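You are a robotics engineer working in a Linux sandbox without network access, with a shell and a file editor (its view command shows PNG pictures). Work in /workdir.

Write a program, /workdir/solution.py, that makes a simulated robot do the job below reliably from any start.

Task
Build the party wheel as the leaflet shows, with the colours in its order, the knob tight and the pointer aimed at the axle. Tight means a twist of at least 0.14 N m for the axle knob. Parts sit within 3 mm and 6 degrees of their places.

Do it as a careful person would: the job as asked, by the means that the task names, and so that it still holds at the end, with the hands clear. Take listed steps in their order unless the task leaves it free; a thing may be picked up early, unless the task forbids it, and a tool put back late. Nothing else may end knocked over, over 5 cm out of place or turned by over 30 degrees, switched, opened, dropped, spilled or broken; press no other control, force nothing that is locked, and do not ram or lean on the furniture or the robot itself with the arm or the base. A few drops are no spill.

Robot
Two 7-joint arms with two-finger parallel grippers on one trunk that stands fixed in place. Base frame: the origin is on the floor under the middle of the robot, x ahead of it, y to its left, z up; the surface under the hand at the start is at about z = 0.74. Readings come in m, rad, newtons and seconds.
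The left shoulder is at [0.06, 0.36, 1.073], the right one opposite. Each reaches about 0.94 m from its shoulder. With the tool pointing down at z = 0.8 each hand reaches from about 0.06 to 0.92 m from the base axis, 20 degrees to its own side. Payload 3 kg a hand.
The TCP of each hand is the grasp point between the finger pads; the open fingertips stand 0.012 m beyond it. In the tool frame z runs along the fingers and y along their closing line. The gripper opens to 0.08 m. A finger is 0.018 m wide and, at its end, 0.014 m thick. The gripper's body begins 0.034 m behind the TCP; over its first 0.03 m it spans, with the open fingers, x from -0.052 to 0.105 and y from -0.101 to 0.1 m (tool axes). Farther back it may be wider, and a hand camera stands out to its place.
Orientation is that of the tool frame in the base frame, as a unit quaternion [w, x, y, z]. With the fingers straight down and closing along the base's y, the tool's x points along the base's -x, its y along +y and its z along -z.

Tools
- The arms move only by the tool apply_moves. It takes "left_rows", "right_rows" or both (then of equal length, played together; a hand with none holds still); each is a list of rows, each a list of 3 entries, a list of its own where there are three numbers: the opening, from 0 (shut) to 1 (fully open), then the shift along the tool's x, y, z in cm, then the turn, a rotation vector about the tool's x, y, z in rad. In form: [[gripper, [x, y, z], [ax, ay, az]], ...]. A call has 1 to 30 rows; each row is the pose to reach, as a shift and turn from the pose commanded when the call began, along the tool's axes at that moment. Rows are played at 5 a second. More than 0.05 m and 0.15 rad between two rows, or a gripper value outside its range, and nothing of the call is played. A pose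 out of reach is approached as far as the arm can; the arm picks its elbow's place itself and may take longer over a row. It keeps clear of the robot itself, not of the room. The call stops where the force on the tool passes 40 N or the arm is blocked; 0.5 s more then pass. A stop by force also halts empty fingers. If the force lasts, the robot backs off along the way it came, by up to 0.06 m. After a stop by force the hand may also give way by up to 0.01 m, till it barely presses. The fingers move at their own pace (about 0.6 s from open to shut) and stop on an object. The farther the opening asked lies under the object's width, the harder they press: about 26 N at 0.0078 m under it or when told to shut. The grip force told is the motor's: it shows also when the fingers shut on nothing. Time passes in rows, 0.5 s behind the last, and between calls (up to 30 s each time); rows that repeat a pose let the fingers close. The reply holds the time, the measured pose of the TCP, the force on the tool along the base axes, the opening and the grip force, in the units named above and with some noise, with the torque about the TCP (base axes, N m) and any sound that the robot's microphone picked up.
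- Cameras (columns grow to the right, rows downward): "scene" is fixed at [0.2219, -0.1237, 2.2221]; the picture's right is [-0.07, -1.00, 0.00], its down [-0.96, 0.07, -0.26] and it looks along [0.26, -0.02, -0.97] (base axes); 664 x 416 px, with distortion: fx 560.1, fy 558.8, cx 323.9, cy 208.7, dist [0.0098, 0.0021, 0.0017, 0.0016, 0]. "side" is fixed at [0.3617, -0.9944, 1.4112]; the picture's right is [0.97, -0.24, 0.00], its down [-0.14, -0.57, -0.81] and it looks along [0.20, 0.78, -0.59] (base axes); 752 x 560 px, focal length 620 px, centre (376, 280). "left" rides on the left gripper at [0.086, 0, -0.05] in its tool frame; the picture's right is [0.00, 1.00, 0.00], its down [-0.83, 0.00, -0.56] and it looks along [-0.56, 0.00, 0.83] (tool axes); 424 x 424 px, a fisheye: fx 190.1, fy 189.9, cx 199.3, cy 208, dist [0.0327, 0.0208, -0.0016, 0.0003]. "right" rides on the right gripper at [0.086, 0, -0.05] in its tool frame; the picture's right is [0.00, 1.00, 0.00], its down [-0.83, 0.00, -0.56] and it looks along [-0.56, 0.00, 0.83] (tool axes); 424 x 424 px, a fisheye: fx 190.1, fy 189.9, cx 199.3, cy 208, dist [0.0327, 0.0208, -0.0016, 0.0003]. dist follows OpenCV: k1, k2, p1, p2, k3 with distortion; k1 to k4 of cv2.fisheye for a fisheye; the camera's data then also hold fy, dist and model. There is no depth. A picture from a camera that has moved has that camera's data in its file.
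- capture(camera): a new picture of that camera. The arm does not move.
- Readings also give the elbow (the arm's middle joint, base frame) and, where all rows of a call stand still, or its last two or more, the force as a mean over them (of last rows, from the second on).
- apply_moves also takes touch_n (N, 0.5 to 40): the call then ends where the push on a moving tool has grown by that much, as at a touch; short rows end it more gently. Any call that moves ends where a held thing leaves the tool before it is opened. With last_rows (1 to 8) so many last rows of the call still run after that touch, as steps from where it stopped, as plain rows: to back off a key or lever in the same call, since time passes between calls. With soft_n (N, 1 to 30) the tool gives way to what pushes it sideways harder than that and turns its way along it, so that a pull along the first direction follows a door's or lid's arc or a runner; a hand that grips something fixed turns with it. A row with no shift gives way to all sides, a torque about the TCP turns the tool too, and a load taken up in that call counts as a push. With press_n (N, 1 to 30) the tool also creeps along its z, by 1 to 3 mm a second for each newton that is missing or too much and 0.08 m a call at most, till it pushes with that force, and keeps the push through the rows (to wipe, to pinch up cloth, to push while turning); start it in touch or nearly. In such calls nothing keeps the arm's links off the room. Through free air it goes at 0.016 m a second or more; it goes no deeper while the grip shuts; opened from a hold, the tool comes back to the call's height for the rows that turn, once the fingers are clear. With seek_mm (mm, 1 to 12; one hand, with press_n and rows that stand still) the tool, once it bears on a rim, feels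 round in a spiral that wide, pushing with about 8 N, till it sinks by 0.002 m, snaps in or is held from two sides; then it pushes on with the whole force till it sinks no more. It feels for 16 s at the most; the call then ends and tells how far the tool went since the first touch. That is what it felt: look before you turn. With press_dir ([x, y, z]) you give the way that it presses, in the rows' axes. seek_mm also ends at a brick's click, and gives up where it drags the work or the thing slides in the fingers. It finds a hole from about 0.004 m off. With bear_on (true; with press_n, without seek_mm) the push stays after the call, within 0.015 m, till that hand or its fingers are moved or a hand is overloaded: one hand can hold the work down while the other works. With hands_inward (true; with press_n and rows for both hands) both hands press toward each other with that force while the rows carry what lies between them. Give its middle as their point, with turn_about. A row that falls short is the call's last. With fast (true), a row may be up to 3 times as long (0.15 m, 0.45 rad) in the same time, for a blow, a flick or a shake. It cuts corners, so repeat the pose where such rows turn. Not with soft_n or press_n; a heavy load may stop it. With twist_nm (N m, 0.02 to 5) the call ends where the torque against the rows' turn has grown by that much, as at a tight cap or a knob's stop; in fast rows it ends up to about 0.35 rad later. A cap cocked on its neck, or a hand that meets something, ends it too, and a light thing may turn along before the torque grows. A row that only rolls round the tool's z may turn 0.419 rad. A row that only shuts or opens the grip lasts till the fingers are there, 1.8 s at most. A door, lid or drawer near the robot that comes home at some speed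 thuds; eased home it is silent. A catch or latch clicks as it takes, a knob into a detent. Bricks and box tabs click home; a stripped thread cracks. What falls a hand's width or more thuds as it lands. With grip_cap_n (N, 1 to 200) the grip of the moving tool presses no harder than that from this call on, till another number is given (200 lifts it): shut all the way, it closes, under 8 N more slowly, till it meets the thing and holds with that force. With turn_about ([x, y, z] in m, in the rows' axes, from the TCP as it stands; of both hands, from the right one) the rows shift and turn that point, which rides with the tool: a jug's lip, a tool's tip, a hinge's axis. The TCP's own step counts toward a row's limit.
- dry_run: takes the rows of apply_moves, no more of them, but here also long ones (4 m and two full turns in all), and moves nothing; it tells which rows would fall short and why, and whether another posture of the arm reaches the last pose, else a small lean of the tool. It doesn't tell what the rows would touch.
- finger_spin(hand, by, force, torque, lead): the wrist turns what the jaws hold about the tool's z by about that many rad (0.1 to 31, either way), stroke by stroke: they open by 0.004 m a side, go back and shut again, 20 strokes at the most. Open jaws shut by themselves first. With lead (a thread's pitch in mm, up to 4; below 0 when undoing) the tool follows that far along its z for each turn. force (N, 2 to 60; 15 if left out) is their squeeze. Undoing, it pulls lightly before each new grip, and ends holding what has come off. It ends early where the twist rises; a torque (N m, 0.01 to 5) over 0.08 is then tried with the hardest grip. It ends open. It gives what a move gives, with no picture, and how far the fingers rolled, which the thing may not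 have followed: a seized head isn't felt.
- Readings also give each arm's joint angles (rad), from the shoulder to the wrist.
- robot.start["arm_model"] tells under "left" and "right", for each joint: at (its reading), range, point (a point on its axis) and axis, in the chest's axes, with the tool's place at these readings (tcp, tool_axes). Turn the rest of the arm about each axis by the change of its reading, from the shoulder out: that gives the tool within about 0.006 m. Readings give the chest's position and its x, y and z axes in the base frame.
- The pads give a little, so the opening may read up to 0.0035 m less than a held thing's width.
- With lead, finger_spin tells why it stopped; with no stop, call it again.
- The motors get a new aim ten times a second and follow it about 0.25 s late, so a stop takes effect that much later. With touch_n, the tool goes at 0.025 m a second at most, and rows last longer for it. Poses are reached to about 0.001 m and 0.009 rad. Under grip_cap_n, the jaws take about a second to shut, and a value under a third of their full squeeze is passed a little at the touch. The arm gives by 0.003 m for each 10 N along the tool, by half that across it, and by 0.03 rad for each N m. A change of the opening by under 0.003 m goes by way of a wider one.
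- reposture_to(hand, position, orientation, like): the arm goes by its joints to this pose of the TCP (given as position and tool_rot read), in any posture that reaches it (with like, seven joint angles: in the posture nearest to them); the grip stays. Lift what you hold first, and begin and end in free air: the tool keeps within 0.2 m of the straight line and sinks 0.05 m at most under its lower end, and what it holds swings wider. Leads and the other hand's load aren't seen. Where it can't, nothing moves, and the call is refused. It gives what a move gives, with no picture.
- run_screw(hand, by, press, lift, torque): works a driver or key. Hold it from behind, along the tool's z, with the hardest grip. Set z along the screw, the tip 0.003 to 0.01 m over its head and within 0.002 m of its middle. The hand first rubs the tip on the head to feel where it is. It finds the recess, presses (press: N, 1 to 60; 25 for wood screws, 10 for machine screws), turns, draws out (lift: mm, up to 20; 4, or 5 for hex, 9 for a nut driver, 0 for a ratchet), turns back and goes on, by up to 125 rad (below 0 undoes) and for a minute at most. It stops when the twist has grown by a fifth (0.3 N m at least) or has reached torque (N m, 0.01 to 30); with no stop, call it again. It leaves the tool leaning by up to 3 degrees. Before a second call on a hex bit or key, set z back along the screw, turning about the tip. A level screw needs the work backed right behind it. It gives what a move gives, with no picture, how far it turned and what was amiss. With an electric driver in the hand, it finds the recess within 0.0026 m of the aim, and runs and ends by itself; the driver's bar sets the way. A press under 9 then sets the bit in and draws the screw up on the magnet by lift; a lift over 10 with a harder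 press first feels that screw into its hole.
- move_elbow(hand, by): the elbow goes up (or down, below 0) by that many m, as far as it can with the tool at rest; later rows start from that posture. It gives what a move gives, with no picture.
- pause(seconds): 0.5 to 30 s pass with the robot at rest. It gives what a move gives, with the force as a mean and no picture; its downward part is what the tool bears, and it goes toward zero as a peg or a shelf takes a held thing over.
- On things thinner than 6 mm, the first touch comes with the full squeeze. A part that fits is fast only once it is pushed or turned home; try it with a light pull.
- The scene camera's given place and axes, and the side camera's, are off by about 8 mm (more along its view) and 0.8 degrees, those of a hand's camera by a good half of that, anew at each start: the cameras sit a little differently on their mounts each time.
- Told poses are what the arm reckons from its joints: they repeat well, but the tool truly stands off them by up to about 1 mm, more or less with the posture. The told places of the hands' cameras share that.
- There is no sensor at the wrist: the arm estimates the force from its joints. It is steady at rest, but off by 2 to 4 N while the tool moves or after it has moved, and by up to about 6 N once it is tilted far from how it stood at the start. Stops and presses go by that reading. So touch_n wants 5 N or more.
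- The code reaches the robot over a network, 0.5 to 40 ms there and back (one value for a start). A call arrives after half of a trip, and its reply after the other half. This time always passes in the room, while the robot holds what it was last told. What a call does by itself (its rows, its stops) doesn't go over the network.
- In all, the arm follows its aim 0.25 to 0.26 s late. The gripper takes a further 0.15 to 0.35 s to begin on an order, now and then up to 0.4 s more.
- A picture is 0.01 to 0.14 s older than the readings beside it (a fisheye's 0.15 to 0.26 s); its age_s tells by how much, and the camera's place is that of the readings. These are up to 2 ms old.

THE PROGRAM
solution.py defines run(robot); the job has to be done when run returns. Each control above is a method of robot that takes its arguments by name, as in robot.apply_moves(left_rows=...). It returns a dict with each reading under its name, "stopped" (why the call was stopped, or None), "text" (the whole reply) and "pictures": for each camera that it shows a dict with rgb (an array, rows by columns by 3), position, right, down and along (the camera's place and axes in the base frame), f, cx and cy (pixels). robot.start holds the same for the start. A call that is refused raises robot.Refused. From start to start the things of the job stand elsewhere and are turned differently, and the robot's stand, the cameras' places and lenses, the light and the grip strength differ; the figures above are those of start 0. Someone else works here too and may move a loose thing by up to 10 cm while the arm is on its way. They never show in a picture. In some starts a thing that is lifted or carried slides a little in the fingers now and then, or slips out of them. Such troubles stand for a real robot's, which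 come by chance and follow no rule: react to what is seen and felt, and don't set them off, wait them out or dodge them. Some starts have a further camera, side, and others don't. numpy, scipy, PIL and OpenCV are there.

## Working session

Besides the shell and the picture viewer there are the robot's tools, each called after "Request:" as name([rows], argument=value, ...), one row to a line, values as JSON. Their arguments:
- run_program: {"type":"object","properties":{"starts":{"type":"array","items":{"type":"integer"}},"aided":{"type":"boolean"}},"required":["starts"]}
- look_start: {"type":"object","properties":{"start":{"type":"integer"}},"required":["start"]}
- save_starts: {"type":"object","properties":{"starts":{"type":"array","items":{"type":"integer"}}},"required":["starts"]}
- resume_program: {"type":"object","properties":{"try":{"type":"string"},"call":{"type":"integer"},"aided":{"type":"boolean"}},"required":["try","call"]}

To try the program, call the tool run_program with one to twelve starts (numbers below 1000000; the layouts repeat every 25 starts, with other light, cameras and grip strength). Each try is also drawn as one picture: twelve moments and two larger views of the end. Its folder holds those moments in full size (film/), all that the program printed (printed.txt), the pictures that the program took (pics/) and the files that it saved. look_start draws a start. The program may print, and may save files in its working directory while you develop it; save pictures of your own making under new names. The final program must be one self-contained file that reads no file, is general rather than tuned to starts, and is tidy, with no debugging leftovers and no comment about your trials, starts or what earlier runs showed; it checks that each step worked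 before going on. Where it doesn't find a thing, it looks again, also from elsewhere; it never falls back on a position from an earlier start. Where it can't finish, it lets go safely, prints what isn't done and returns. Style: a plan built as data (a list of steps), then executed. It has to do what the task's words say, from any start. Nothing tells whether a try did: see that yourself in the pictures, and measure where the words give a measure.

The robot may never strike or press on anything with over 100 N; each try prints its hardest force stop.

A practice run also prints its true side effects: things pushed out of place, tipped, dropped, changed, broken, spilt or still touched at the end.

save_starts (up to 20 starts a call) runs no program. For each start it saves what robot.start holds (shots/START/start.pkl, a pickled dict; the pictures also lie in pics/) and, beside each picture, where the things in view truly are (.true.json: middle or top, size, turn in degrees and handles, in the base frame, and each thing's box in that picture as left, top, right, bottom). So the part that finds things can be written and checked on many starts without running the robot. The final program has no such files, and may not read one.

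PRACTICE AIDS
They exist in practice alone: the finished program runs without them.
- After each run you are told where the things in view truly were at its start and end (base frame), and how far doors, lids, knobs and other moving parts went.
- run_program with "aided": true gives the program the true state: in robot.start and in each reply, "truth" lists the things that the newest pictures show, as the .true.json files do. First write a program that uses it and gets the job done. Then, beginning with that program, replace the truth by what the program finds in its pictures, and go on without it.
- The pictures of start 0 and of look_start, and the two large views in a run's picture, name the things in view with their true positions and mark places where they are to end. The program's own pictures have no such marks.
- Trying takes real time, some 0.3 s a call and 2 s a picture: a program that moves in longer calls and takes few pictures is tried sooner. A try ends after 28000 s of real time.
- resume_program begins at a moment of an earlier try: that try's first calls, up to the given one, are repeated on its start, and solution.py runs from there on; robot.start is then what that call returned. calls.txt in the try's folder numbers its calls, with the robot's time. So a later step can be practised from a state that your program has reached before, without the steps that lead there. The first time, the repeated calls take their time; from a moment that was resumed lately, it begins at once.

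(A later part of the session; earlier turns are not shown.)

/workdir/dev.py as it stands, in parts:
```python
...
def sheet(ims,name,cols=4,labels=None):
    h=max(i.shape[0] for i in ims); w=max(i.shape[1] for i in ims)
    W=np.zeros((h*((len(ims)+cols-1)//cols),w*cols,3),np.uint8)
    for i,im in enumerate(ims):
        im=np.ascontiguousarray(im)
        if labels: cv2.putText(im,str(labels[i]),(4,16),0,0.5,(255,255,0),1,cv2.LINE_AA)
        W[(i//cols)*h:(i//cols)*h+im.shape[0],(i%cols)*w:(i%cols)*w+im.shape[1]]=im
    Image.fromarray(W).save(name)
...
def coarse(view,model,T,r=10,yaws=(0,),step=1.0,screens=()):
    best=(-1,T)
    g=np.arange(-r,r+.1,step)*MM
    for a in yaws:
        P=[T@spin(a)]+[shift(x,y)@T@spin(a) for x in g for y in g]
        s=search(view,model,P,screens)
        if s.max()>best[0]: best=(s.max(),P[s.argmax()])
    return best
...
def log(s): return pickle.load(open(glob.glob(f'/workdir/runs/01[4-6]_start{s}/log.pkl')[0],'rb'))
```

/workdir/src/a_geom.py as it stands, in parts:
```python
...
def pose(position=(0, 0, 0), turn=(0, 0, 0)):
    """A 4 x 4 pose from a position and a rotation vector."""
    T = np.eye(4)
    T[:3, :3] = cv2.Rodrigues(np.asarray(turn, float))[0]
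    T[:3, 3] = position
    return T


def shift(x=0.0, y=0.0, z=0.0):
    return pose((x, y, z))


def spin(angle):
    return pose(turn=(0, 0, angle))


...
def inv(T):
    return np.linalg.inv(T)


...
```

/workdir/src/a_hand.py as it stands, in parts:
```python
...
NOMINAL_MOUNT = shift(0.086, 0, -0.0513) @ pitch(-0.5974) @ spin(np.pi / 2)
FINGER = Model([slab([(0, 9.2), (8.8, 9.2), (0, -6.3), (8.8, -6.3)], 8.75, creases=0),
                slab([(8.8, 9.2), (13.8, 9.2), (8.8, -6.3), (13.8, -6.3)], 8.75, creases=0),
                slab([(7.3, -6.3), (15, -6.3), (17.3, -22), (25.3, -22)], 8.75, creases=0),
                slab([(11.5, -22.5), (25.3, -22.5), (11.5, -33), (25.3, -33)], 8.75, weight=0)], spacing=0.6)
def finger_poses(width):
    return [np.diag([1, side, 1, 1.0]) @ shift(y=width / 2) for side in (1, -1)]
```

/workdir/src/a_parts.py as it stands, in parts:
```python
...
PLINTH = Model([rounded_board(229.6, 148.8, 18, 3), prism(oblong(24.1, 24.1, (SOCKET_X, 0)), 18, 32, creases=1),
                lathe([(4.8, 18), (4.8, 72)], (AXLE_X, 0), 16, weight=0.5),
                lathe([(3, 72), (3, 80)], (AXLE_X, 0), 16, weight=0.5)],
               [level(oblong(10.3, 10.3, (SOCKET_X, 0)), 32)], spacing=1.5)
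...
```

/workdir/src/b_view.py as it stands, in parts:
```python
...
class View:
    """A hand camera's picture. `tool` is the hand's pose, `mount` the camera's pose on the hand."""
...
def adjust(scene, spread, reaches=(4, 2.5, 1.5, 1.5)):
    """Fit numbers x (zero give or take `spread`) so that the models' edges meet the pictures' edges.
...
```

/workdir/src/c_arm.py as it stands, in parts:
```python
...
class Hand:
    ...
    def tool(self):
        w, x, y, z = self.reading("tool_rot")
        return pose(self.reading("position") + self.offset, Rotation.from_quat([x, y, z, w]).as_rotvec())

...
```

```bash
cd /workdir; cat src/b_view.py src/c_arm.py; cat dev.py; cat mk.sh
```

```text
# ---------------------------------------------------------------- pictures

TINTS = np.array([[0.33, 0.34, 0.33], [1.0, -1.0, 0.0], [0.0, 0.8, -0.8]], np.float32)


def sample(image, pixels):
    """The image's values at an array of (column, row) places."""
    flat = np.asarray(pixels, np.float32).reshape(-1, 2)
    padded = np.resize(flat, (max(1, -(-len(flat) // 1024)), 1024, 2))
    values = cv2.remap(image, padded, None, cv2.INTER_LINEAR, borderMode=cv2.BORDER_REPLICATE)
    return values.reshape(-1, *image.shape[2:])[:len(flat)].reshape(pixels.shape[:-1] + image.shape[2:])


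class View:
    """A hand camera's picture. `tool` is the hand's pose, `mount` the camera's pose on the hand."""

    def __init__(self, picture, width, mount):
        told = np.eye(4)
        told[:3] = np.array([picture[k] for k in ("right", "down", "along", "position")]).T
        told[:3, :3] = Rotation.from_matrix(told[:3, :3]).as_matrix()
        self.tool, self.mount, self.width = told @ inv(NOMINAL_MOUNT), mount, width
        self.focus = np.array([picture["f"], picture.get("fy", picture["f"])])
        self.centre = np.array([picture["cx"], picture["cy"]])
        self.bend = np.r_[np.asarray(picture.get("dist", np.zeros(4)))[3::-1], 1.0]
        self.rgb = np.asarray(picture["rgb"], np.float32)
        tints = cv2.GaussianBlur(self.rgb @ TINTS.T, (0, 0), 0.6)
        self.slopes = [cv2.Sobel(tints, -1, dx, 1 - dx, scale=1 / 8) for dx in (1, 0)]
        across, down = self.slopes
        self.tensor = np.dstack([(across * across).sum(2), (across * down).sum(2), (down * down).sum(2)])
        self.grain = float(np.sqrt(np.median((self.tensor[..., 0] + self.tensor[..., 2])[40:260, 80:320])))

    @property
    def camera(self):
        return self.tool @ self.mount

    def lens(self, points):
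        """The pixels of points that are given in the camera's frame."""
        aside = np.hypot(points[..., 0], points[..., 1]) + 1e-12
        angle = np.minimum(np.arctan2(aside, points[..., 2]), 1.5)
        return self.centre + self.focus * points[..., :2] * (angle * np.polyval(self.bend, angle ** 2) / aside)[..., None]

    def pixels(self, points):
        return self.lens(moved(inv(self.camera), points))

    def covers(self, points):
        """Which points of the camera's frame are in the lens's field, clear of the hand's body."""
        rays = unit(points)
        return (rays[..., 2] > 0.55) & (rays[..., 1] < 0.74 * rays[..., 2])

    def fingers(self):
        """The two fingers with their poses in the base frame."""
        return [(FINGER, self.tool @ T) for T in finger_poses(self.width)]


class Sight:
    """The edges of a model as they should show in a view; `T` leads from the model to the camera."""

    def __init__(self, view, model, T, screens=(), most=250):
        self.view = view
        eye = inv(T)[:3, 3]
        points, tangents, weight = model.outline(eye, most)
        seen = view.covers(moved(T, points))
        for screen, S in screens:
            into = inv(S) @ T
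            seen &= ~screen.hides(moved(into, points), moved(into, eye))
        self.share = seen.mean() if len(seen) else 0.0
        self.points, self.tangents, self.weight = points[seen], tangents[seen], weight[seen]

    def lines(self, T):
        """The pixels of the edge points and the edges' normals there."""
        at = self.view.lens(moved(T, self.points))
        way = unit(self.view.lens(moved(T, self.points + 0.1 * MM * self.tangents)) - at)
        return at, way[:, ::-1] * (1, -1)

    def support(self, at, normals):
        """How well edges at these pixels agree with the picture: 0 for not at all, 1 at best."""
        xx, xy, yy = np.moveaxis(sample(self.view.tensor, at), -1, 0)
        across = np.maximum(0, xx * normals[:, 0] ** 2 + 2 * xy * normals[:, 0] * normals[:, 1] + yy * normals[:, 1] ** 2)
        lengthwise = np.maximum(0, xx + yy - across)
        agreement = (np.sqrt(across) - np.sqrt(lengthwise)) / (np.sqrt(xx + yy) + 2 * self.view.grain + 1)
        return agreement @ self.weight / (self.weight.sum() + 1e-9)

    def match(self, T, reach):
        """For each edge point, the nearby edge of the picture: its pixel, normal and weight."""
        at, normals = self.lines(T)
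        steps = np.arange(-reach - 0.5, reach + 0.51, 0.5)
        slope = 0
        for aside in (-0.8, 0, 0.8):
            places = (at + aside * normals[:, ::-1] * (1, -1))[:, None] + steps[:, None] * normals[:, None]
            slope = slope + sum(sample(s, places) * normals[:, None, k, None] for k, s in enumerate(self.view.slopes))
        power = np.linalg.norm(slope, axis=2) / 3
        before, peak, after = power[:, :-2], power[:, 1:-1], power[:, 2:]
        merit = peak * ((peak >= before) & (peak > after)) * np.exp(-(steps[1:-1] / reach) ** 2)
        best = np.arange(len(at)), merit.argmax(1)
        rows, k = best
        low, high = power[rows, np.maximum(k - 1, 0)], power[rows, np.minimum(k + 3, len(steps) - 1)]
        centre = (before[best] - after[best] + 2 * (low - high)) / 10
        curve = (2 * (low + high) - before[best] - after[best] - 2 * peak[best]) / 7
        offset = steps[k + 1] + 0.5 * np.clip(centre / np.minimum(curve, -1e-3), -1, 1)
        strength = merit[best] ** 2 / (merit[best] ** 2 + (3 * self.view.grain + 1) ** 2)
        return at + offset[:, None] * normals, normals, self.weight * strength


def adjust(scene, spread, reaches=(4, 2.5, 1.5, 1.5)):
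    """Fit numbers x (zero give or take `spread`) so that the models' edges meet the pictures' edges.

    scene(x) lists (view, model, pose in the camera, screens). Returns x and each entry's support.
    """
    spread = np.asarray(spread, float)
    x = np.zeros(len(spread))
    for reach in reaches:
        entries = scene(x)
        sights = [Sight(*entry) for entry in entries]
        matches = [s.match(entry[2], reach) for s, entry in zip(sights, entries)]
        weight = np.concatenate([m[2] for m in matches])

        def misses(y):
            return np.concatenate([((s.view.lens(moved(entry[2], s.points)) - at) * normals).sum(1)
                                   for s, entry, (at, normals, _) in zip(sights, scene(y), matches)])

        miss = misses(x)
        J = np.array([(misses(x + d) - miss) / 1e-3 for d in np.diag(spread) * 1e-3]).T
        step = np.zeros(len(x))
        for _ in range(6):
            W = J.T * weight / (1 + ((miss + J @ step) / (0.25 * reach)) ** 2)
            step = -np.linalg.solve(W @ J + np.eye(len(x)), W @ miss + x / spread)
        x = x + step * spread
    return x, [s.support(*s.lines(entry[2])) for s, entry in zip(sights, scene(x))]


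def search(view, model, poses, screens=()):
    """The support that the picture gives to the model in each of these nearby poses."""
    to_camera = inv(view.camera)
    first = to_camera @ poses[0]
    sight = Sight(view, model, first, screens, most=120)
    if len(sight.points) < 8:
        return np.zeros(len(poses))
    T = to_camera @ np.asarray(poses)
    points = sight.points @ T[:, :3, :3].transpose(0, 2, 1) + T[:, None, :3, 3]
    return sight.support(view.lens(points), sight.lines(first)[1])


# ---------------------------------------------------------------- the arms

DOWN = np.diag([-1.0, 1.0, -1.0, 1.0])
FULL_WIDTH = 0.08
ARM_LENGTH, WRIST_OFFSET, WRIST_TO_TOOL = 0.7194, 0.088, 0.207
ROLL_RANGE = (-1.8, 3.35)


class Trouble(Exception):
    """A step did not go as it should."""


class Hand:
    """One arm with its gripper and its camera."""

    def __init__(self, robot, readings, name):
        self.robot, self.readings, self.name = robot, readings, name
        self.side = 1 if name == "left" else -1
        chest = np.asarray(robot.start["chest position"])
        self.shoulder = chest + robot.start["arm_model"][name]["point"][0]
        self.mount = NOMINAL_MOUNT
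        self.offset = np.zeros(3)
        self.opening = FULL_WIDTH

    def reading(self, what):
        return np.asarray(self.readings[f"{self.name}_{what}"], float)

    @property
    def width(self):
        return float(self.reading("width"))

    @property
    def tool(self):
        w, x, y, z = self.reading("tool_rot")
        return pose(self.reading("position") + self.offset, Rotation.from_quat([x, y, z, w]).as_rotvec())

    def call(self, control, **arguments):
        try:
            reply = getattr(self.robot, control)(**arguments)
        except self.robot.Refused as refusal:
            raise Trouble(f"{control} was refused: {refusal}") from refusal
        self.readings.update(reply)
        return reply

    def look(self):
        picture = self.call("capture", camera=self.name)["pictures"][self.name]
        view = View(picture, self.width, self.mount)
        self.offset = view.tool[:3, 3] - self.reading("position")
        return view

    def bearing(self, position):
        return np.arctan2(position[1] - self.shoulder[1], position[0] - self.shoulder[0])

    def split(self, T):
        """A tool pose as position, lean (a level rotation vector) and the wrist's roll."""
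        axis = np.cross(-UP, T[:3, 2])
        lean = unit(axis) * np.arctan2(np.linalg.norm(axis), -T[2, 2])
        roll = self.side * (self.bearing(T[:3, 3]) - yaw_of(pose(turn=-lean) @ T @ DOWN))
        middle = np.mean(ROLL_RANGE)
        return np.r_[T[:3, 3], lean[:2], middle + wrap(roll - middle)]

    def join(self, q):
        return pose(q[:3], (q[3], q[4], 0)) @ spin(self.bearing(q) - self.side * q[5]) @ DOWN

    def slack(self, T):
        """How much farther the arm could stretch in this pose; negative where it can't get there."""
        if not ROLL_RANGE[0] < self.split(T)[5] < ROLL_RANGE[1]:
            return -1.0
        reach = T[:3, 3] - WRIST_TO_TOOL * T[:3, 2] - self.shoulder
        lengthwise = reach @ T[:3, 2]
        sideways = np.linalg.norm(reach - lengthwise * T[:3, 2]) - WRIST_OFFSET
        return ARM_LENGTH - float(np.hypot(lengthwise, sideways))

    def route(self, stations, stride=0.045, start=None):
        """Poses a row apart that lead through the stations, without winding up the wrist."""
        here, poses = self.split(self.tool if start is None else start), []
        for station in stations:
            there = self.split(station)
            line = here + (there - here) * np.linspace(0, 1, 21)[:, None]
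            yaws = np.array([self.bearing(q) - self.side * q[5] for q in line])
            turn = np.linalg.norm(there[3:5] - here[3:5]) + 20 * np.abs(np.diff(yaws)).max()
            count = int(max(np.linalg.norm(there[:3] - here[:3]) / stride, turn / 0.14)) + 1
            poses += [self.join(here + (there - here) * (k + 1) / count) for k in range(count)]
            here = there
        return poses

    def rows(self, poses):
        steps = [inv(self.tool) @ T for T in poses]
        return {f"{self.name}_rows": [[self.opening / FULL_WIDTH, (100 * S[:3, 3]).tolist(), turn_of(S).tolist()]
                                      for S in steps]}

    def play(self, poses, **options):
        return self.call("apply_moves", **self.rows(poses), **options)

    def move(self, *stations, stride=0.045, **options):
        """Go through the stations; returns why the arm stopped early, or None."""
        poses = self.route(stations, stride)
        calls = -(-len(poses) // 22)
        for part in np.array_split(np.array(poses), calls):
            stopped = self.play(part, **options)["stopped"]
            if stopped:
                return stopped
        return None

    def grip(self, opening, **options):
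        self.opening = opening
        return self.play([self.tool], **options)
import numpy as np, cv2, pickle, glob
from PIL import Image
np.set_printoptions(suppress=True,linewidth=200,precision=3)
for f in sorted(glob.glob('/workdir/src/[a-w]_*.py')): exec(compile(open(f).read(),f,'exec'))
from cam import load, start, truth
def draw(view,items,box=None,k=4,pad=18):
    """items: (model, T_cam, screens)"""
    P=[Sight(view,m,T,sc,most=400).lines(T)[0] for m,T,sc in items]
    A=np.concatenate(P)
    if box is None:
        if not len(A): A=np.array([[200,200.]])
        c=(A.min(0)+A.max(0))/2; r=(A.max(0)-A.min(0)).max()/2+pad
        box=(c[0]-r,c[1]-r,2*r)
    S=k if k>20 else int(box[2]*k); s=S/box[2]
    M=np.array([[s,0,-box[0]*s],[0,s,-box[1]*s]])
    im=cv2.warpAffine(np.clip(view.rgb*1.25,0,255).astype(np.uint8),M,(S,S),flags=cv2.INTER_CUBIC)
    for p in A:
        q=(p-box[:2])*s; cv2.circle(im,(int(round(q[0]*8)),int(round(q[1]*8))),6,(0,255,255),-1,cv2.LINE_AA,3)
    return im
def sheet(ims,name,cols=4,labels=None):
    h=max(i.shape[0] for i in ims); w=max(i.shape[1] for i in ims)
    W=np.zeros((h*((len(ims)+cols-1)//cols),w*cols,3),np.uint8)
    for i,im in enumerate(ims):
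        im=np.ascontiguousarray(im)
        if labels: cv2.putText(im,str(labels[i]),(4,16),0,0.5,(255,255,0),1,cv2.LINE_AA)
        W[(i//cols)*h:(i//cols)*h+im.shape[0],(i%cols)*w:(i%cols)*w+im.shape[1]]=im
    Image.fromarray(W).save(name)
def topview(view,T,half,res):
    g=np.arange(-half,half,res); X,Y=np.meshgrid(g,-g)
    P=moved(T,np.dstack([X,Y,0*X])*MM)
    uv=view.pixels(P).astype(np.float32)
    return np.clip(cv2.remap(view.rgb,uv,None,cv2.INTER_CUBIC)*1.25,0,255).astype(np.uint8)
def grid(im,half,res,step=10):
    im=im.copy(); o=im.copy()
    for v in np.arange(-(half//step)*step,half,step):
        p=int(round((v+half)/res)); c=(255,255,255) if v else (255,0,0)
        cv2.line(o,(p,0),(p,len(im)),c,1); cv2.line(o,(0,p),(len(im),p),c,1)
    return cv2.addWeighted(im,0.75,o,0.25,0)
def coarse(view,model,T,r=10,yaws=(0,),step=1.0,screens=()):
    best=(-1,T)
    g=np.arange(-r,r+.1,step)*MM
    for a in yaws:
        P=[T@spin(a)]+[shift(x,y)@T@spin(a) for x in g for y in g]
        s=search(view,model,P,screens)
        if s.max()>best[0]: best=(s.max(),P[s.argmax()])
    return best
def aff(t,s):
    A=np.diag([*s,1.0]); A[:3,3]=np.array(t)*MM; return A
def rounded(l,w,h,r,at=(0,0),z0=0,**k):
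    pts=[]
    for a in np.radians([0,22.5,45,67.5,90]):
        for z in (z0+h-r+r*np.sin(a),z0+r-r*np.sin(a)):
            for c in oblong(l-2*r,w-2*r,at):
                for b in np.radians([0,30,60,90]): pts.append([*(c+np.sign(c-at)*r*np.cos(a)*np.array([np.cos(b),np.sin(b)])),z])
    return Solid(np.round(pts,6),**k)
def line_only(line):
    m=Model([prism(oblong(.01,.01),-50,-49.99,weight=0)],[line]); return m
def shape_fit(V,T0,pieces,mount_free=False,reaches=(4,3,2,1.5,1.5),pose_spread=(3,3,0.001,.05),mount0=None):
    """pieces: name -> (model, [placements], spread of tx,ty,tz,sx,sy,sz (sy<0: tied to sx)), scale about z=0 of model"""
    names=list(pieces); sp=[*(np.array(pose_spread[:3])*MM),pose_spread[3]]+([.005]*3+[.008]*3 if mount_free else [1e-9]*6)
    for n in names: sp+=[max(abs(v),1e-9) for v in pieces[n][2]]
    m0=V[0].mount if mount0 is None else mount0
    def parts(x):
        T=shift(*x[:3])@T0@spin(x[3]); out=[]
        for k,n in enumerate(names):
            y=x[10+6*k:16+6*k].copy()
            if pieces[n][2][4]<0: y[4]=y[3]
            for P in pieces[n][1]: out.append((pieces[n][0],T@P@aff(y[:3],1+y[3:])))
        return T,out
    def scene(x):
        M=m0@pose(x[4:7],x[7:10]); T,out=parts(x); E=[]
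        for v in V:
            C=inv(v.tool@M); W=[(m,C@A) for m,A in out]
            F=[(FINGER,inv(M)@f) for f in finger_poses(v.width)] if 'FINGER' in globals() else []
            E+=[(v,m,A,[w for w in W if w[1] is not A]+F) for m,A in W]
        return E
    x,s=adjust(scene,sp,reaches)
    T,out=parts(x); M=m0@pose(x[4:7],x[7:10])
    print('pose',(T[:3,3]*1000).round(2),np.degrees(yaw_of(T)).round(2),'mount',((inv(NOMINAL_MOUNT)@M)[:3,3]*1000).round(2),np.degrees(turn_of(inv(NOMINAL_MOUNT)@M)).round(3),'support',np.mean(s).round(3))
    for k,n in enumerate(names):
        y=x[10+6*k:16+6*k].copy()
        if pieces[n][2][4]<0: y[4]=y[3]
        m=pieces[n][0]; pts=m.points[m.rim_weight>0] if m.solids[0].weight==0 else m.corners
        c=moved(pieces[n][1][0]@aff(y[:3],1+y[3:]),pts)*1000
        print('  ',n,'min',c.min(0).round(2),'max',c.max(0).round(2),'size',(c.max(0)-c.min(0)).round(2),'mid',((c.max(0)+c.min(0))/2).round(2))
    E=scene(x); n=len(out)
    return T,M,[[(e[1],e[2],e[3]) for e in E[i*n:(i+1)*n]] for i in range(len(V))]
def log(s): return pickle.load(open(glob.glob(f'/workdir/runs/01[4-6]_start{s}/log.pkl')[0],'rb'))
#!/bin/bash
# build solution.py from the parts, plus an optional test harness
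cd /workdir; cat src/[a-w]_*.py $1 > solution.py
```

```bash
cd /workdir; cat xh.py x5.py cam.py; ls v | head -50; ls start0/pics
```

```text
import pickle
np.set_printoptions(suppress=True,precision=4,linewidth=200)
LOG=[]
def say(h,label,r=None):
    r=r or h.readings
    lines=r['text'].split('\n')
    extra=[l for l in lines if not l.startswith(('left_','right_','chest','time','stops so far','left joints','right joints'))]
    print(label,'t',r['time'],'p',h.reading('position'),'F',h.reading('contact_force'),'M',h.reading('torque'),'w',h.width,'g',h.reading('grip_force'),extra)
def shot(h,tag):
    r=h.call('capture',camera=h.name); p=dict(r['pictures'][h.name]); p.update(cam=h.name,width=h.width,tag=tag,truth=r.get('truth'),tool=h.tool); LOG.append(p)
    pickle.dump(LOG,open('log.pkl','wb')); return r
def tr(r,*names):
    for t in r.get('truth',[]):
        if any(n in t['name'] for n in names): print('   truth',t['name'],t['centre'],t['yaw'],t['tilt'],t['foot_top_z'])
def at(x,y,z,yaw=0): return shift(x,y,z)@spin(np.radians(yaw))@DOWN
import time
_call=Hand.call
TIMES=[]
def timed(self,control,**k):
    t=time.time(); s=self.readings['time']; r=_call(self,control,**k); TIMES.append((control,round(time.time()-t,2),round(self.readings['time']-s,2),[a for a in k if 'rows' not in a])); return r
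Hand.call=timed
def locate(h,model,T,yaw=True,r=4,yaws=(0,),tag=''):
    rr=shot(h,tag); v=View(rr['pictures'][h.name],h.width,h.mount); h.offset=v.tool[:3,3]-h.reading('position')
    g=np.arange(-r,r+.1,1)*MM; best=(-1,T)
    for a in yaws:
        P=[T@spin(a)]+[shift(x,y)@T@spin(a) for x in g for y in g]; s=search(v,model,P)
        if s.max()>best[0]: best=(s.max(),P[s.argmax()])
    T=best[1]; C=inv(v.camera); F=[(m,C@S) for m,S in v.fingers()]
    f=lambda x: shift(x[0],x[1])@T@spin(x[2])
    x,s=adjust(lambda x:[(v,model,C@f(x),F)],[.003,.003,.05 if yaw else 1e-6])
    T=f(x); print('  located',tag,T[:3,3],np.degrees(yaw_of(T)).round(2),'support',np.round(s,2)); return T,rr
def hands(robot):
    rd=dict(robot.start); L,R=Hand(robot,rd,'left'),Hand(robot,rd,'right')
    ML,MR,_=pickle.load(open('/workdir/m10b.pkl','rb')); L.mount=ML; R.mount=shift(z=-.0023)@MR
    return L,R
def yawed(T,dz,yaw=0): return shift(z=dz)@T@spin(np.radians(yaw))@DOWN

def run(robot):
    t0=time.time()
    rd=dict(robot.start); L,R=Hand(robot,rd,'left'),Hand(robot,rd,'right')
    T={t['name']:t for t in robot.start['truth']}
    def look(h,tag):
        a=h.reading('position'); time.sleep(.35); r=shot(h,tag); LOG[-1]['moved']=np.linalg.norm(a-h.reading('position')); T.update({t['name']:t for t in r['truth']})
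    def go(h,T):
        P=h.route([T]); 
        for part in np.array_split(np.array(P+[P[-1]]),-(-(len(P)+1)//22)): r=h.play(part)
        if r['stopped']: print(r['stopped'])
    park=lambda h: at(.3,.45,1.05) if h is L else at(.25,-.65,1.05)
    go(R,park(R))
    for h in (L,R):
        for x,y in ((.5,.13),(.76,.13),(.78,.38),(.74,.63),(.5,.63),(.5,.38)):
            if h is L and y>.5: continue
            go(h,at(x,y*h.side,.94)); look(h,'survey')
        go(h,park(h))
    c=T['wheel plinth']['centre']
    for h in (L,R):
        h.opening=.03
        for roll,z in ((-1.3,.87),(0.2,.91),(1.6,.87),(3.0,.9)):
            go(h,h.join([c[0],c[1],z,0,0,roll])); look(h,'cal')
        go(h,park(h))
    print(L.reading('joint angles'),L.reading('elbow'),R.reading('joint angles'),R.reading('elbow'))
    pickle.dump(LOG,open('log.pkl','wb'))
    print(round(time.time()-t0),time.strftime('%X',time.gmtime(t0)))
import numpy as np, cv2, pickle, json, glob
def project(c,P):
    P=np.asarray(P,float); d=P-np.asarray(c['position'])
    x=d@np.asarray(c['right']); y=d@np.asarray(c['down']); z=d@np.asarray(c['along'])
    f=c['f']; fy=c.get('fy',f); m=c.get('model')
    if m=='fisheye':
        r=np.hypot(x,y)+1e-12; th=np.arctan2(r,z); k=c['dist']; t2=th*th
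        td=th*(1+t2*(k[0]+t2*(k[1]+t2*(k[2]+t2*k[3]))))
        u=x/r*td; v=y/r*td
    else:
        u=x/z; v=y/z
        if m=='radial':
            k1,k2,p1,p2,k3=c['dist']; r2=u*u+v*v; s=1+r2*(k1+r2*(k2+r2*k3))
            u,v=u*s+2*p1*u*v+p2*(r2+2*u*u), v*s+p1*(r2+2*v*v)+2*p2*u*v
    return np.stack([c['cx']+f*u,c['cy']+fy*v],-1)
def ortho(c,x0,x1,y0,y1,z,res):
    xs=np.arange(x1,x0,-res); ys=np.arange(y1,y0,-res)
    X,Y=np.meshgrid(xs,ys,indexing='ij')
    uv=project(c,np.stack([X,Y,np.full_like(X,z)],-1)).astype(np.float32)
    return cv2.remap(c['rgb'],uv[...,0],uv[...,1],cv2.INTER_CUBIC)
def start(s): return pickle.load(open(f'/workdir/shots/{s}/start.pkl','rb'))
def truth(s):
    T={}
    for f in glob.glob(f'/workdir/shots/{s}/pics/*.true.json'):
        for t in json.load(open(f))['things']: T[(t['name'],tuple(t['centre']))]=t
    return list(T.values())
def load(run):
    L=pickle.load(open(glob.glob(f'/workdir/runs/{run:03d}_*/log.pkl')[0],'rb'))
    for p in L:
        if 'left' in p:
            p['pose_left']=p.pop('left'); p['pose_right']=p.pop('right'); p['right']=np.cross(p['down'],p['along'])
    return L
a.png
b.png
leaf.png
or0.png
or12.png
sc0.png
sc12.png
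sc18.png
sc24.png
sc6.png
side.png
sides.png
000_left.json
000_left.png
000_right.json
000_right.png
000_scene.json
000_scene.png
000_side.json
000_side.png
```

View /workdir/v/a.png

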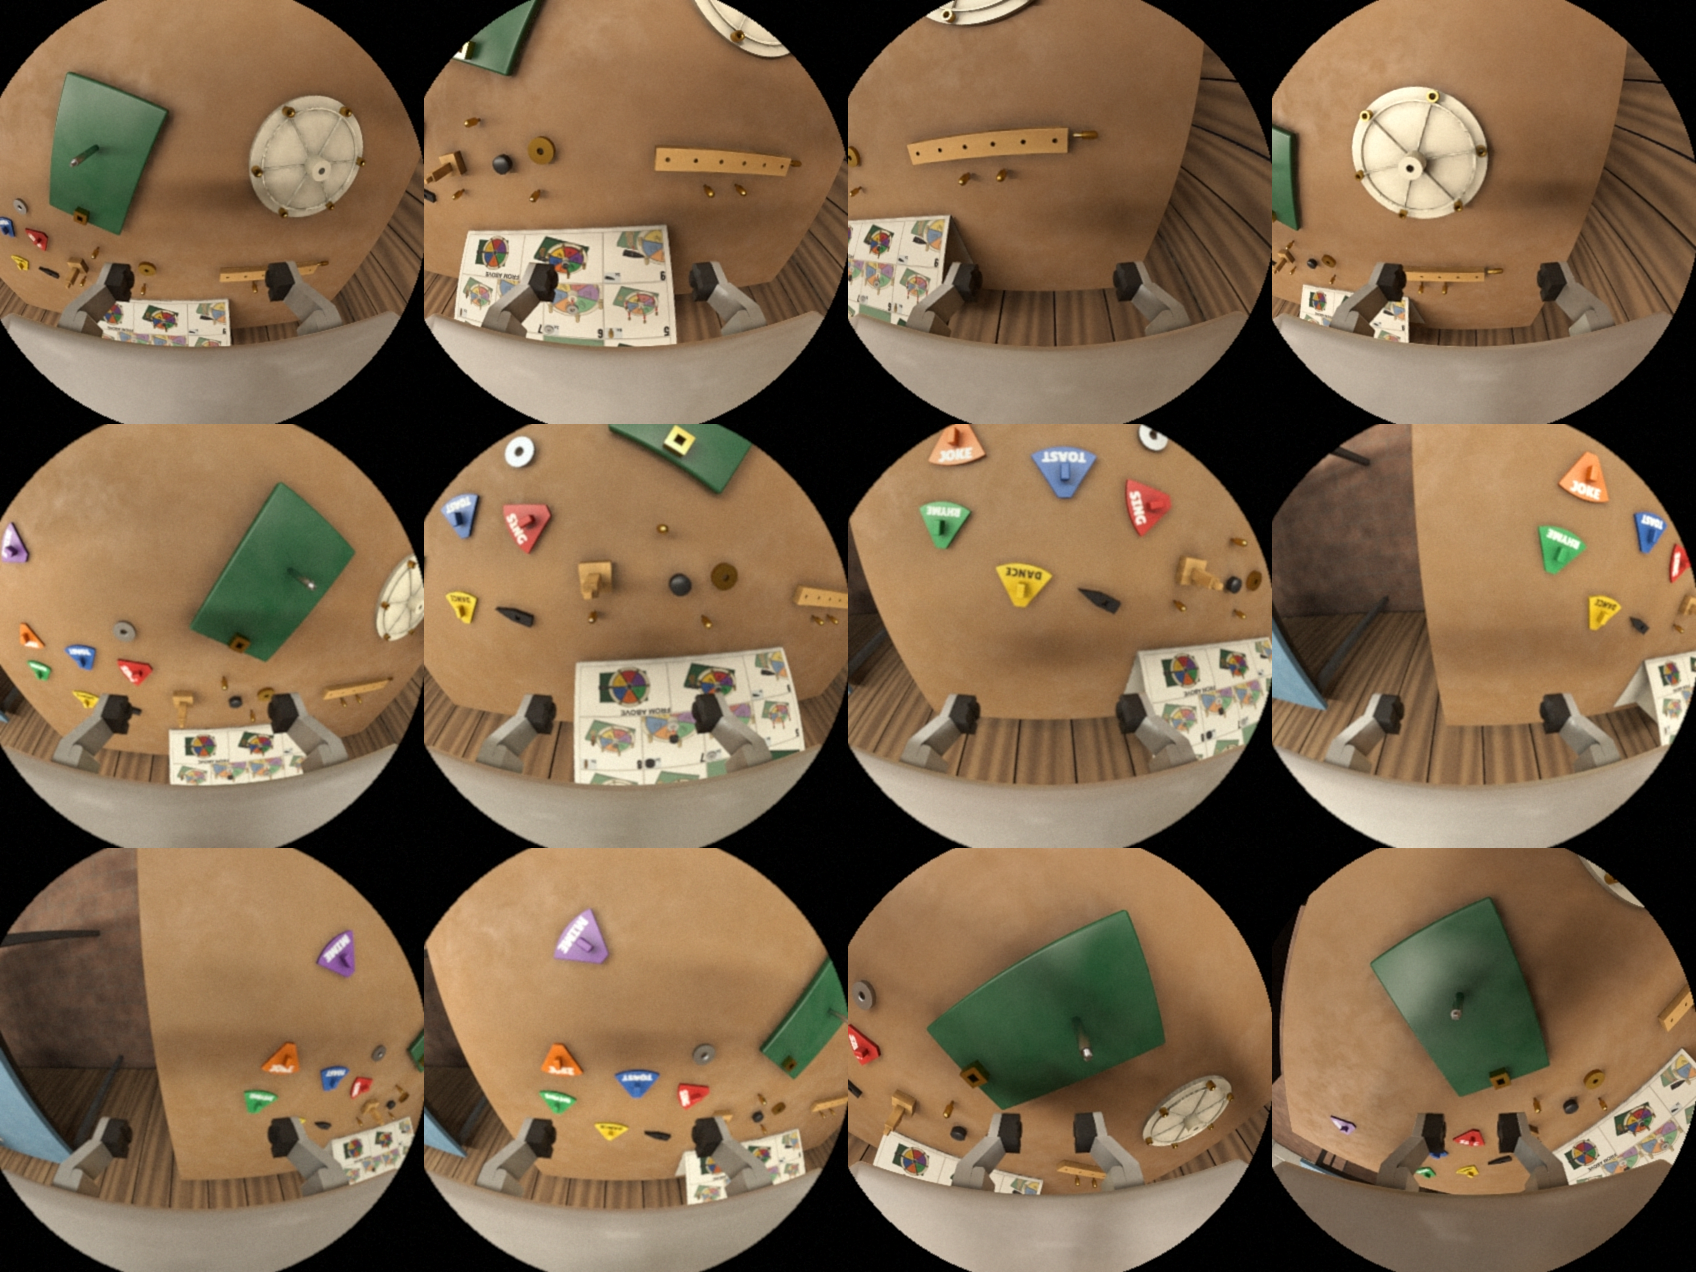

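View /workdir/start0/pics/000_scene.png

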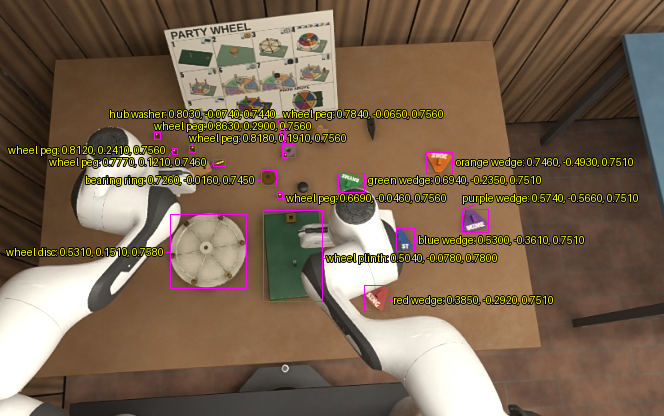

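```bash
cd /workdir; cat > e1.py <<'E'
from dev import *
import time
def views(s,mounts=None):
    out=[]
    for p in log(s):
        v=View(p,p['width'],NOMINAL_MOUNT if mounts is None else mounts[p['cam']]); v.cam=p['cam']; v.tag=p['tag']; v.truth=p['truth']; out.append(v)
    return out
def plinth_truth(v):
    t=[t for t in v.truth if t['name']=='wheel plinth'][0]
    return shift(t['centre'][0],t['centre'][1],.74)@spin(np.radians(t['yaw']))
def fingers_only(V):
    def scene(x):
        M=NOMINAL_MOUNT@pose(x[:3],x[3:6])
        return [(v,FINGER,inv(M)@f,()) for v in V for f in finger_poses(v.width)]
    x,s=adjust(scene,[.004]*3+[.001]*3,(12,8,5,3,2,1.5))
    return NOMINAL_MOUNT@pose(x[:3],x[3:6]),np.mean(s)
if __name__=='__main__':
  for s in range(100,125):
    V=views(s)
    print(s,sorted({t['foot_top_z'][0] for v in V for t in v.truth}),end=' ')
    for cam in('left','right'):
        W=[v for v in V if v.cam==cam]; C=[v for v in W if v.tag=='cal']
        M0,sup=fingers_only([W[0],C[0]])
        for v in W: v.mount=M0
        T0=coarse(C[-1],PLINTH,plinth_truth(C[-1]),r=6,yaws=(0,np.pi))[1]
        def scene(x):
            M=M0@pose(x[:3],x[3:6]); T=shift(*x[6:9])@T0@spin(x[9])
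            F=lambda v:[(FINGER,inv(M)@f) for f in finger_poses(v.width)]
            return [(v,m,S,()) for v in (W[0],C[0]) for m,S in F(v)]+[(v,PLINTH,inv(v.tool@M)@T,F(v)) for v in C]
        x,su=adjust(scene,[.003]*3+[.008]*3+[.004,.004,.003,.03],(6,4,2.5,1.5,1.5))
        M=M0@pose(x[:3],x[3:6]); T=shift(*x[6:9])@T0@spin(x[9])
        print('\n   ',cam,'fing',((M0[:3,3]-NOMINAL_MOUNT[:3,3])*1e3).round(1),round(sup,2),'full',((M[:3,3]-NOMINAL_MOUNT[:3,3])*1e3).round(1),np.degrees(x[3:6]).round(2),'plinth err',((T[:3,3]-plinth_truth(C[-1])[:3,3])*1e3).round(1),np.round(su,2)[[0,2,4,5,6,7]],end='')
    print()
E
time python e1.py
```

```text
100 [0.738, 0.74] 
    left fing [-4.5 -2.   9.5] 0.59 full [-4.7 -1.9  9.1] [ 0.33 -0.14 -0.13] plinth err [ 0.5  0.3 -0.6] [0.59 0.62 0.66 0.6  0.65 0.65]
    right fing [ 2.6  1.7 -4.6] 0.56 full [ 2.2  0.7 -5.5] [ 0.55  0.38 -0.27] plinth err [-0.7 -0.3 -0.5] [0.55 0.58 0.62 0.64 0.64 0.67]
101 [0.74] 
    left fing [ 1.7  0.9 -0.7] 0.02 full [ 0.7 -0.1 -1.1] [0.25 1.38 0.89] plinth err [-2.  -0.2  7.3] [0.   0.01 0.54 0.56 0.56 0.55]
    right fing [-5.5  5.6  3.9] 0.57 full [-5.6  5.3  3.6] [ 0.15  0.2  -0.02] plinth err [-0.4 -0.3  0. ] [0.57 0.61 0.65 0.66 0.63 0.62]
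102 [0.74] 
    left fing [-0.5 -1.3 -2.2] 0.6 full [-0.7 -1.8 -2.6] [ 0.27  0.22 -0.1 ] plinth err [-0.3  1.3 -1. ] [0.57 0.63 0.7  0.62 0.65 0.67]
    right fing [-2.5  0.1  1.9] 0.54 full [-2.5  0.1  2. ] [-0.05 -0.03 -0.05] plinth err [ 0.4  0.3 -0.2] [0.5  0.57 0.6  0.61 0.65 0.59]
103 [0.74] 
    left fing [ 0.4 -3.9  1.8] 0.58 full [ 0.4 -4.9  2.3] [-0.24  0.67  0.14] plinth err [ 0.6  0.  -1. ] [0.59 0.61 0.64 0.66 0.71 0.62]
    right fing [-3.  2. -0.] 0.57 full [-3.4  2.1 -0.7] [ 0.46 -0.02 -0.02] plinth err [-0.1 -0.8 -0.1] [0.57 0.59 0.69 0.68 0.67 0.66]
104 [0.74] 
    left fing [ 1.6 -4.6 -3.8] 0.57 full [ 1.3 -4.7 -4.6] [ 0.49  0.01 -0.1 ] plinth err [-1.1  0.6 -0.6] [0.56 0.61 0.6  0.6  0.57 0.56]
    right fing [-4.6 -1.5 -0.1] 0.57 full [-4.5 -0.9 -0. ] [-0.05 -0.34 -0.  ] plinth err [-0.1  0.4  0.1] [0.6  0.6  0.71 0.68 0.67 0.69]
105 [0.74] 
    left fing [-6.8  0.9  8. ] 0.63 full [-7.   0.8  7.6] [ 0.39 -0.11 -0.24] plinth err [-0.7 -1.   0.2] [0.63 0.69 0.67 0.64 0.68 0.7 ]
    right fing [-1.7  5.7 -5.4] 0.48 full [-2.2  5.9 -6. ] [0.29 0.04 0.33] plinth err [-1.2 -0.7 -0.4] [0.5  0.5  0.54 0.55 0.55 0.6 ]
106 [0.74] 
    left fing [-1.1 -1.1  1.8] 0.59 full [-0.9 -0.4  2.1] [-0.24 -0.24  0.25] plinth err [-1.7 -0.4 -0.6] [0.59 0.63 0.61 0.64 0.66 0.64]
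    right fing [-0.3  0.4 -0.2] 0.57 full [-0.1  0.7  0. ] [-0.19 -0.15  0.03] plinth err [-0.7 -0.4 -0.2] [0.55 0.61 0.65 0.64 0.67 0.7 ]
107 [0.74] 
    left fing [-0.8 -1.8 -1.7] 0.59 full [-0.8 -3.  -1.4] [-0.13  0.58 -0.17] plinth err [0.4 0.1 0.1] [0.56 0.63 0.69 0.65 0.66 0.7 ]
    right fing [-1.4  3.3  6. ] 0.29 full [-5.7  4.5  8.9] [-0.16  0.32  0.15] plinth err [-0.7 -0.3 -0.3] [0.58 0.63 0.65 0.68 0.68 0.66]
108 [0.74] 
    left fing [-0.7 -1.  -0. ] 0.58 full [-0.7 -1.  -0.1] [ 0.04 -0.09 -0.11] plinth err [ 0.9 -0.6 -0.3] [0.58 0.64 0.67 0.61 0.66 0.68]
    right fing [-2.7 -2.5  1.8] 0.55 full [-2.8 -2.   1.7] [ 0.1  -0.12  0.33] plinth err [ 0.5 -1.  -0.6] [0.58 0.57 0.61 0.62 0.64 0.65]
109 [0.74] 
    left fing [-5.8 -5.7  6.6] 0.53 full [-6.1 -6.4  6.4] [ 0.21  0.39 -0.14] plinth err [ 1.   0.2 -0.6] [0.54 0.53 0.56 0.52 0.54 0.58]
    right fing [2.9 5.4 1.3] 0.59 full [2.8 5.3 1.2] [ 0.11 -0.08 -0.25] plinth err [ 0.4  0.7 -0.2] [0.61 0.63 0.65 0.66 0.71 0.67]
110 [0.74] 
    left fing [-1.6  0.2  4. ] 0.61 full [-1.9 -0.3  3.5] [0.36 0.31 0.  ] plinth err [-1.1  0.2 -0.1] [0.62 0.68 0.68 0.67 0.65 0.67]
    right fing [-2.  -2.5  2.8] 0.57 full [-2.1 -2.9  3.1] [-0.09  0.46  0.31] plinth err [ 0.1 -0.4  0.2] [0.58 0.59 0.72 0.71 0.68 0.68]
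111 [0.74] 
    left fing [ 2.4  1.2 -2. ] 0.56 full [ 2.2  0.8 -2.5] [ 0.3   0.19 -0.09] plinth err [-0.1 -0.5 -0.5] [0.55 0.59 0.62 0.59 0.62 0.64]
    right fing [ 1.5 -0.6  4.8] 0.54 full [ 1.6 -1.   5.2] [-0.2   0.41  0.24] plinth err [-0.2  0.2 -0.6] [0.5  0.55 0.59 0.64 0.63 0.61]
112 [0.74] 
    left fing [-5.2  1.5  8.2] 0.56 full [-5.4  0.6  7.9] [0.26 0.56 0.04] plinth err [-0.6  1.2 -0.6] [0.56 0.63 0.64 0.63 0.63 0.64]
    right fing [ 1.1  4.2 -8.7] 0.59 full [ 1.1  3.8 -8.8] [0.07 0.24 0.03] plinth err [-0.4  0.7 -0.2] [0.59 0.6  0.68 0.71 0.72 0.68]
113 [0.738, 0.74] 
    left fing [ 2.3 -0.1 -3.2] 0.56 full [ 2.2  0.3 -3.1] [0.02 0.   0.31] plinth err [-0.1 -0.4 -1.1] [0.52 0.63 0.65 0.6  0.65 0.72]
    right fing [ 1.7 -0.1  2.6] 0.54 full [1.5 0.1 2.3] [0.21 0.   0.21] plinth err [-0.1  0.3 -0.3] [0.58 0.57 0.57 0.62 0.64 0.62]
114 [0.74] 
    left fing [ 3.4  3.1 -3.6] 0.57 full [ 3.5  2.2 -3.3] [-0.16  0.63  0.25] plinth err [-0.6 -1.8  0.3] [0.57 0.6  0.72 0.72 0.65 0.63]
    right fing [-1.5 -1.5 -0.1] 0.58 full [-1.7 -2.3 -0.4] [0.23 0.48 0.02] plinth err [-0.8  0.1 -0.1] [0.57 0.6  0.7  0.69 0.62 0.64]
115 [0.74] 
    left fing [ 3.3 -0.5  7.6] 0.6 full [ 3.4 -1.1  7.6] [-0.07  0.36 -0.06] plinth err [ 0.5  0.1 -0. ] [0.61 0.65 0.71 0.64 0.65 0.69]
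    right fing [-4.3  5.4  4. ] 0.58 full [-4.5  5.8  3.8] [ 0.18 -0.12  0.15] plinth err [-0.4  0.6  0.2] [0.59 0.63 0.65 0.67 0.7  0.67]
116 [0.74] 
    left fing [ 5.3 -1.8  0.6] 0.6 full [ 5.3 -2.1  0.6] [-0.    0.1  -0.13] plinth err [-0.  -0.7 -0.1] [0.59 0.66 0.65 0.63 0.65 0.71]
    right fing [-2.2 -0.2  2.6] 0.55 full [-2.1 -0.5  2.8] [-0.11 -0.04 -0.36] plinth err [ 0.3 -0.3 -0.2] [0.58 0.57 0.63 0.63 0.66 0.66]
117 [0.74] 
    left fing [-2.1  0.6  6.8] 0.61 full [-2.4 -0.4  6.8] [ 0.17  0.21 -0.61] plinth err [ 0.1  0.4 -0.3] [0.62 0.67 0.74 0.67 0.67 0.68]
    right fing [1.5 1.4 0.4] 0.6 full [1.6 1.1 0.4] [-0.01  0.17 -0.07] plinth err [-0.6 -0.8 -0.3] [0.59 0.61 0.7  0.73 0.69 0.67]
118 [0.738, 0.74, 0.745] 
    left fing [-2.9  2.9  0.4] 0.55 full [-3.   2.4  0.1] [ 0.25  0.26 -0.02] plinth err [ 1.4 -0.3 -0.6] [0.55 0.64 0.62 0.42 0.56 0.56]
    right fing [-3.2  0.4 -1.8] 0.56 full [-3.5  0.7 -2.3] [ 0.29 -0.35 -0.31] plinth err [ 0.6 -0.2 -0.3] [0.58 0.58 0.68 0.7  0.7  0.66]
119 [0.74] 
    left fing [-1.4  5.6  3.6] 0.61 full [-1.6  4.8  3.1] [0.27 0.55 0.03] plinth err [ 0.8 -0.7 -0.2] [0.61 0.67 0.75 0.69 0.66 0.72]
    right fing [-4.8 -3.7 -0.4] 0.53 full [-5.1 -4.1 -0.8] [ 0.38  0.06 -0.27] plinth err [-0.9 -0.9 -0.1] [0.53 0.55 0.67 0.66 0.67 0.6 ]
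120 [0.74] 
    left fing [-2.3  3.9  0.4] 0.53 full [-2.5  3.   0.1] [ 0.27  0.34 -0.39] plinth err [-0.4  0.  -0.3] [0.54 0.6  0.57 0.54 0.59 0.62]
    right fing [ 4.  -2.6 -6.1] 0.59 full [ 3.6 -2.8 -6.6] [ 0.39  0.09 -0.02] plinth err [-0.6  0.7 -0.5] [0.58 0.6  0.65 0.68 0.7  0.68]
121 [0.74] 
    left fing [-5.4 -1.3  7.3] 0.6 full [-5.1 -1.8  8.3] [-0.55  0.   -0.4 ] plinth err [ 0.4 -0.5 -0.1] [0.61 0.68 0.7  0.71 0.69 0.67]
    right fing [-0.6  1.2 -2.5] 0.51 full [-0.4  0.4 -2.2] [-0.22  0.41 -0.05] plinth err [-0.2 -0.  -0.4] [0.47 0.52 0.6  0.56 0.57 0.55]
122 [0.74] 
    left fing [-1.5 -1.7 -3.2] 0.58 full [-1.8 -2.6 -3.8] [ 0.42  0.49 -0.11] plinth err [-0.3  0.8 -0.7] [0.55 0.63 0.71 0.63 0.6  0.66]
    right fing [ 0.1 -0.5  3.9] 0.5 full [-0.3 -1.4  3.1] [ 0.58  0.27 -0.45] plinth err [-0.3 -0.1 -0.1] [0.53 0.49 0.57 0.59 0.59 0.52]
123 [0.74] 
    left fing [ 2.4 -3.8 -7.5] 0.59 full [ 2.4 -4.4 -7.5] [-0.02  0.37  0.08] plinth err [-0.   0.5 -0.1] [0.56 0.59 0.7  0.66 0.64 0.71]
    right fing [-3.1  1.8 -1.5] 0.56 full [-3.   0.9 -1.4] [-0.13  0.45 -0.09] plinth err [-0.1 -0.1 -0.3] [0.54 0.6  0.67 0.68 0.71 0.68]
124 [0.74] 
    left fing [-6.8 -2.9  3.3] 0.57 full [-6.8 -3.2  3.1] [ 0.09  0.15 -0.06] plinth err [ 0.  -0.8 -0.4] [0.58 0.61 0.71 0.7  0.68 0.66]
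    right fing [-3.2 -2.6  1.2] 0.52 full [-3.  -3.4  1.6] [-0.31  0.45  0.04] plinth err [-0.5  0.4 -0.3] [0.52 0.53 0.64 0.61 0.6  0.6 ]
real	0m23.991s
user	0m22.965s
sys	0m0.555s
```

```bash
cd /workdir; python - <<'E'
from dev import *
ims=[];lab=[]
for s in range(100,125):
    L=[p for p in log(s) if p['cam']=='right' and p['tag']=='survey']
    ims.append(np.ascontiguousarray(L[1]['rgb'][0:340,:][::-1,::-1])); lab.append(s)
ims=[cv2.resize(i,None,fx=.9,fy=.9,interpolation=cv2.INTER_AREA) for i in ims]
sheet(ims,'v/a.png',5,lab)
E
```

```text
(no output)
```

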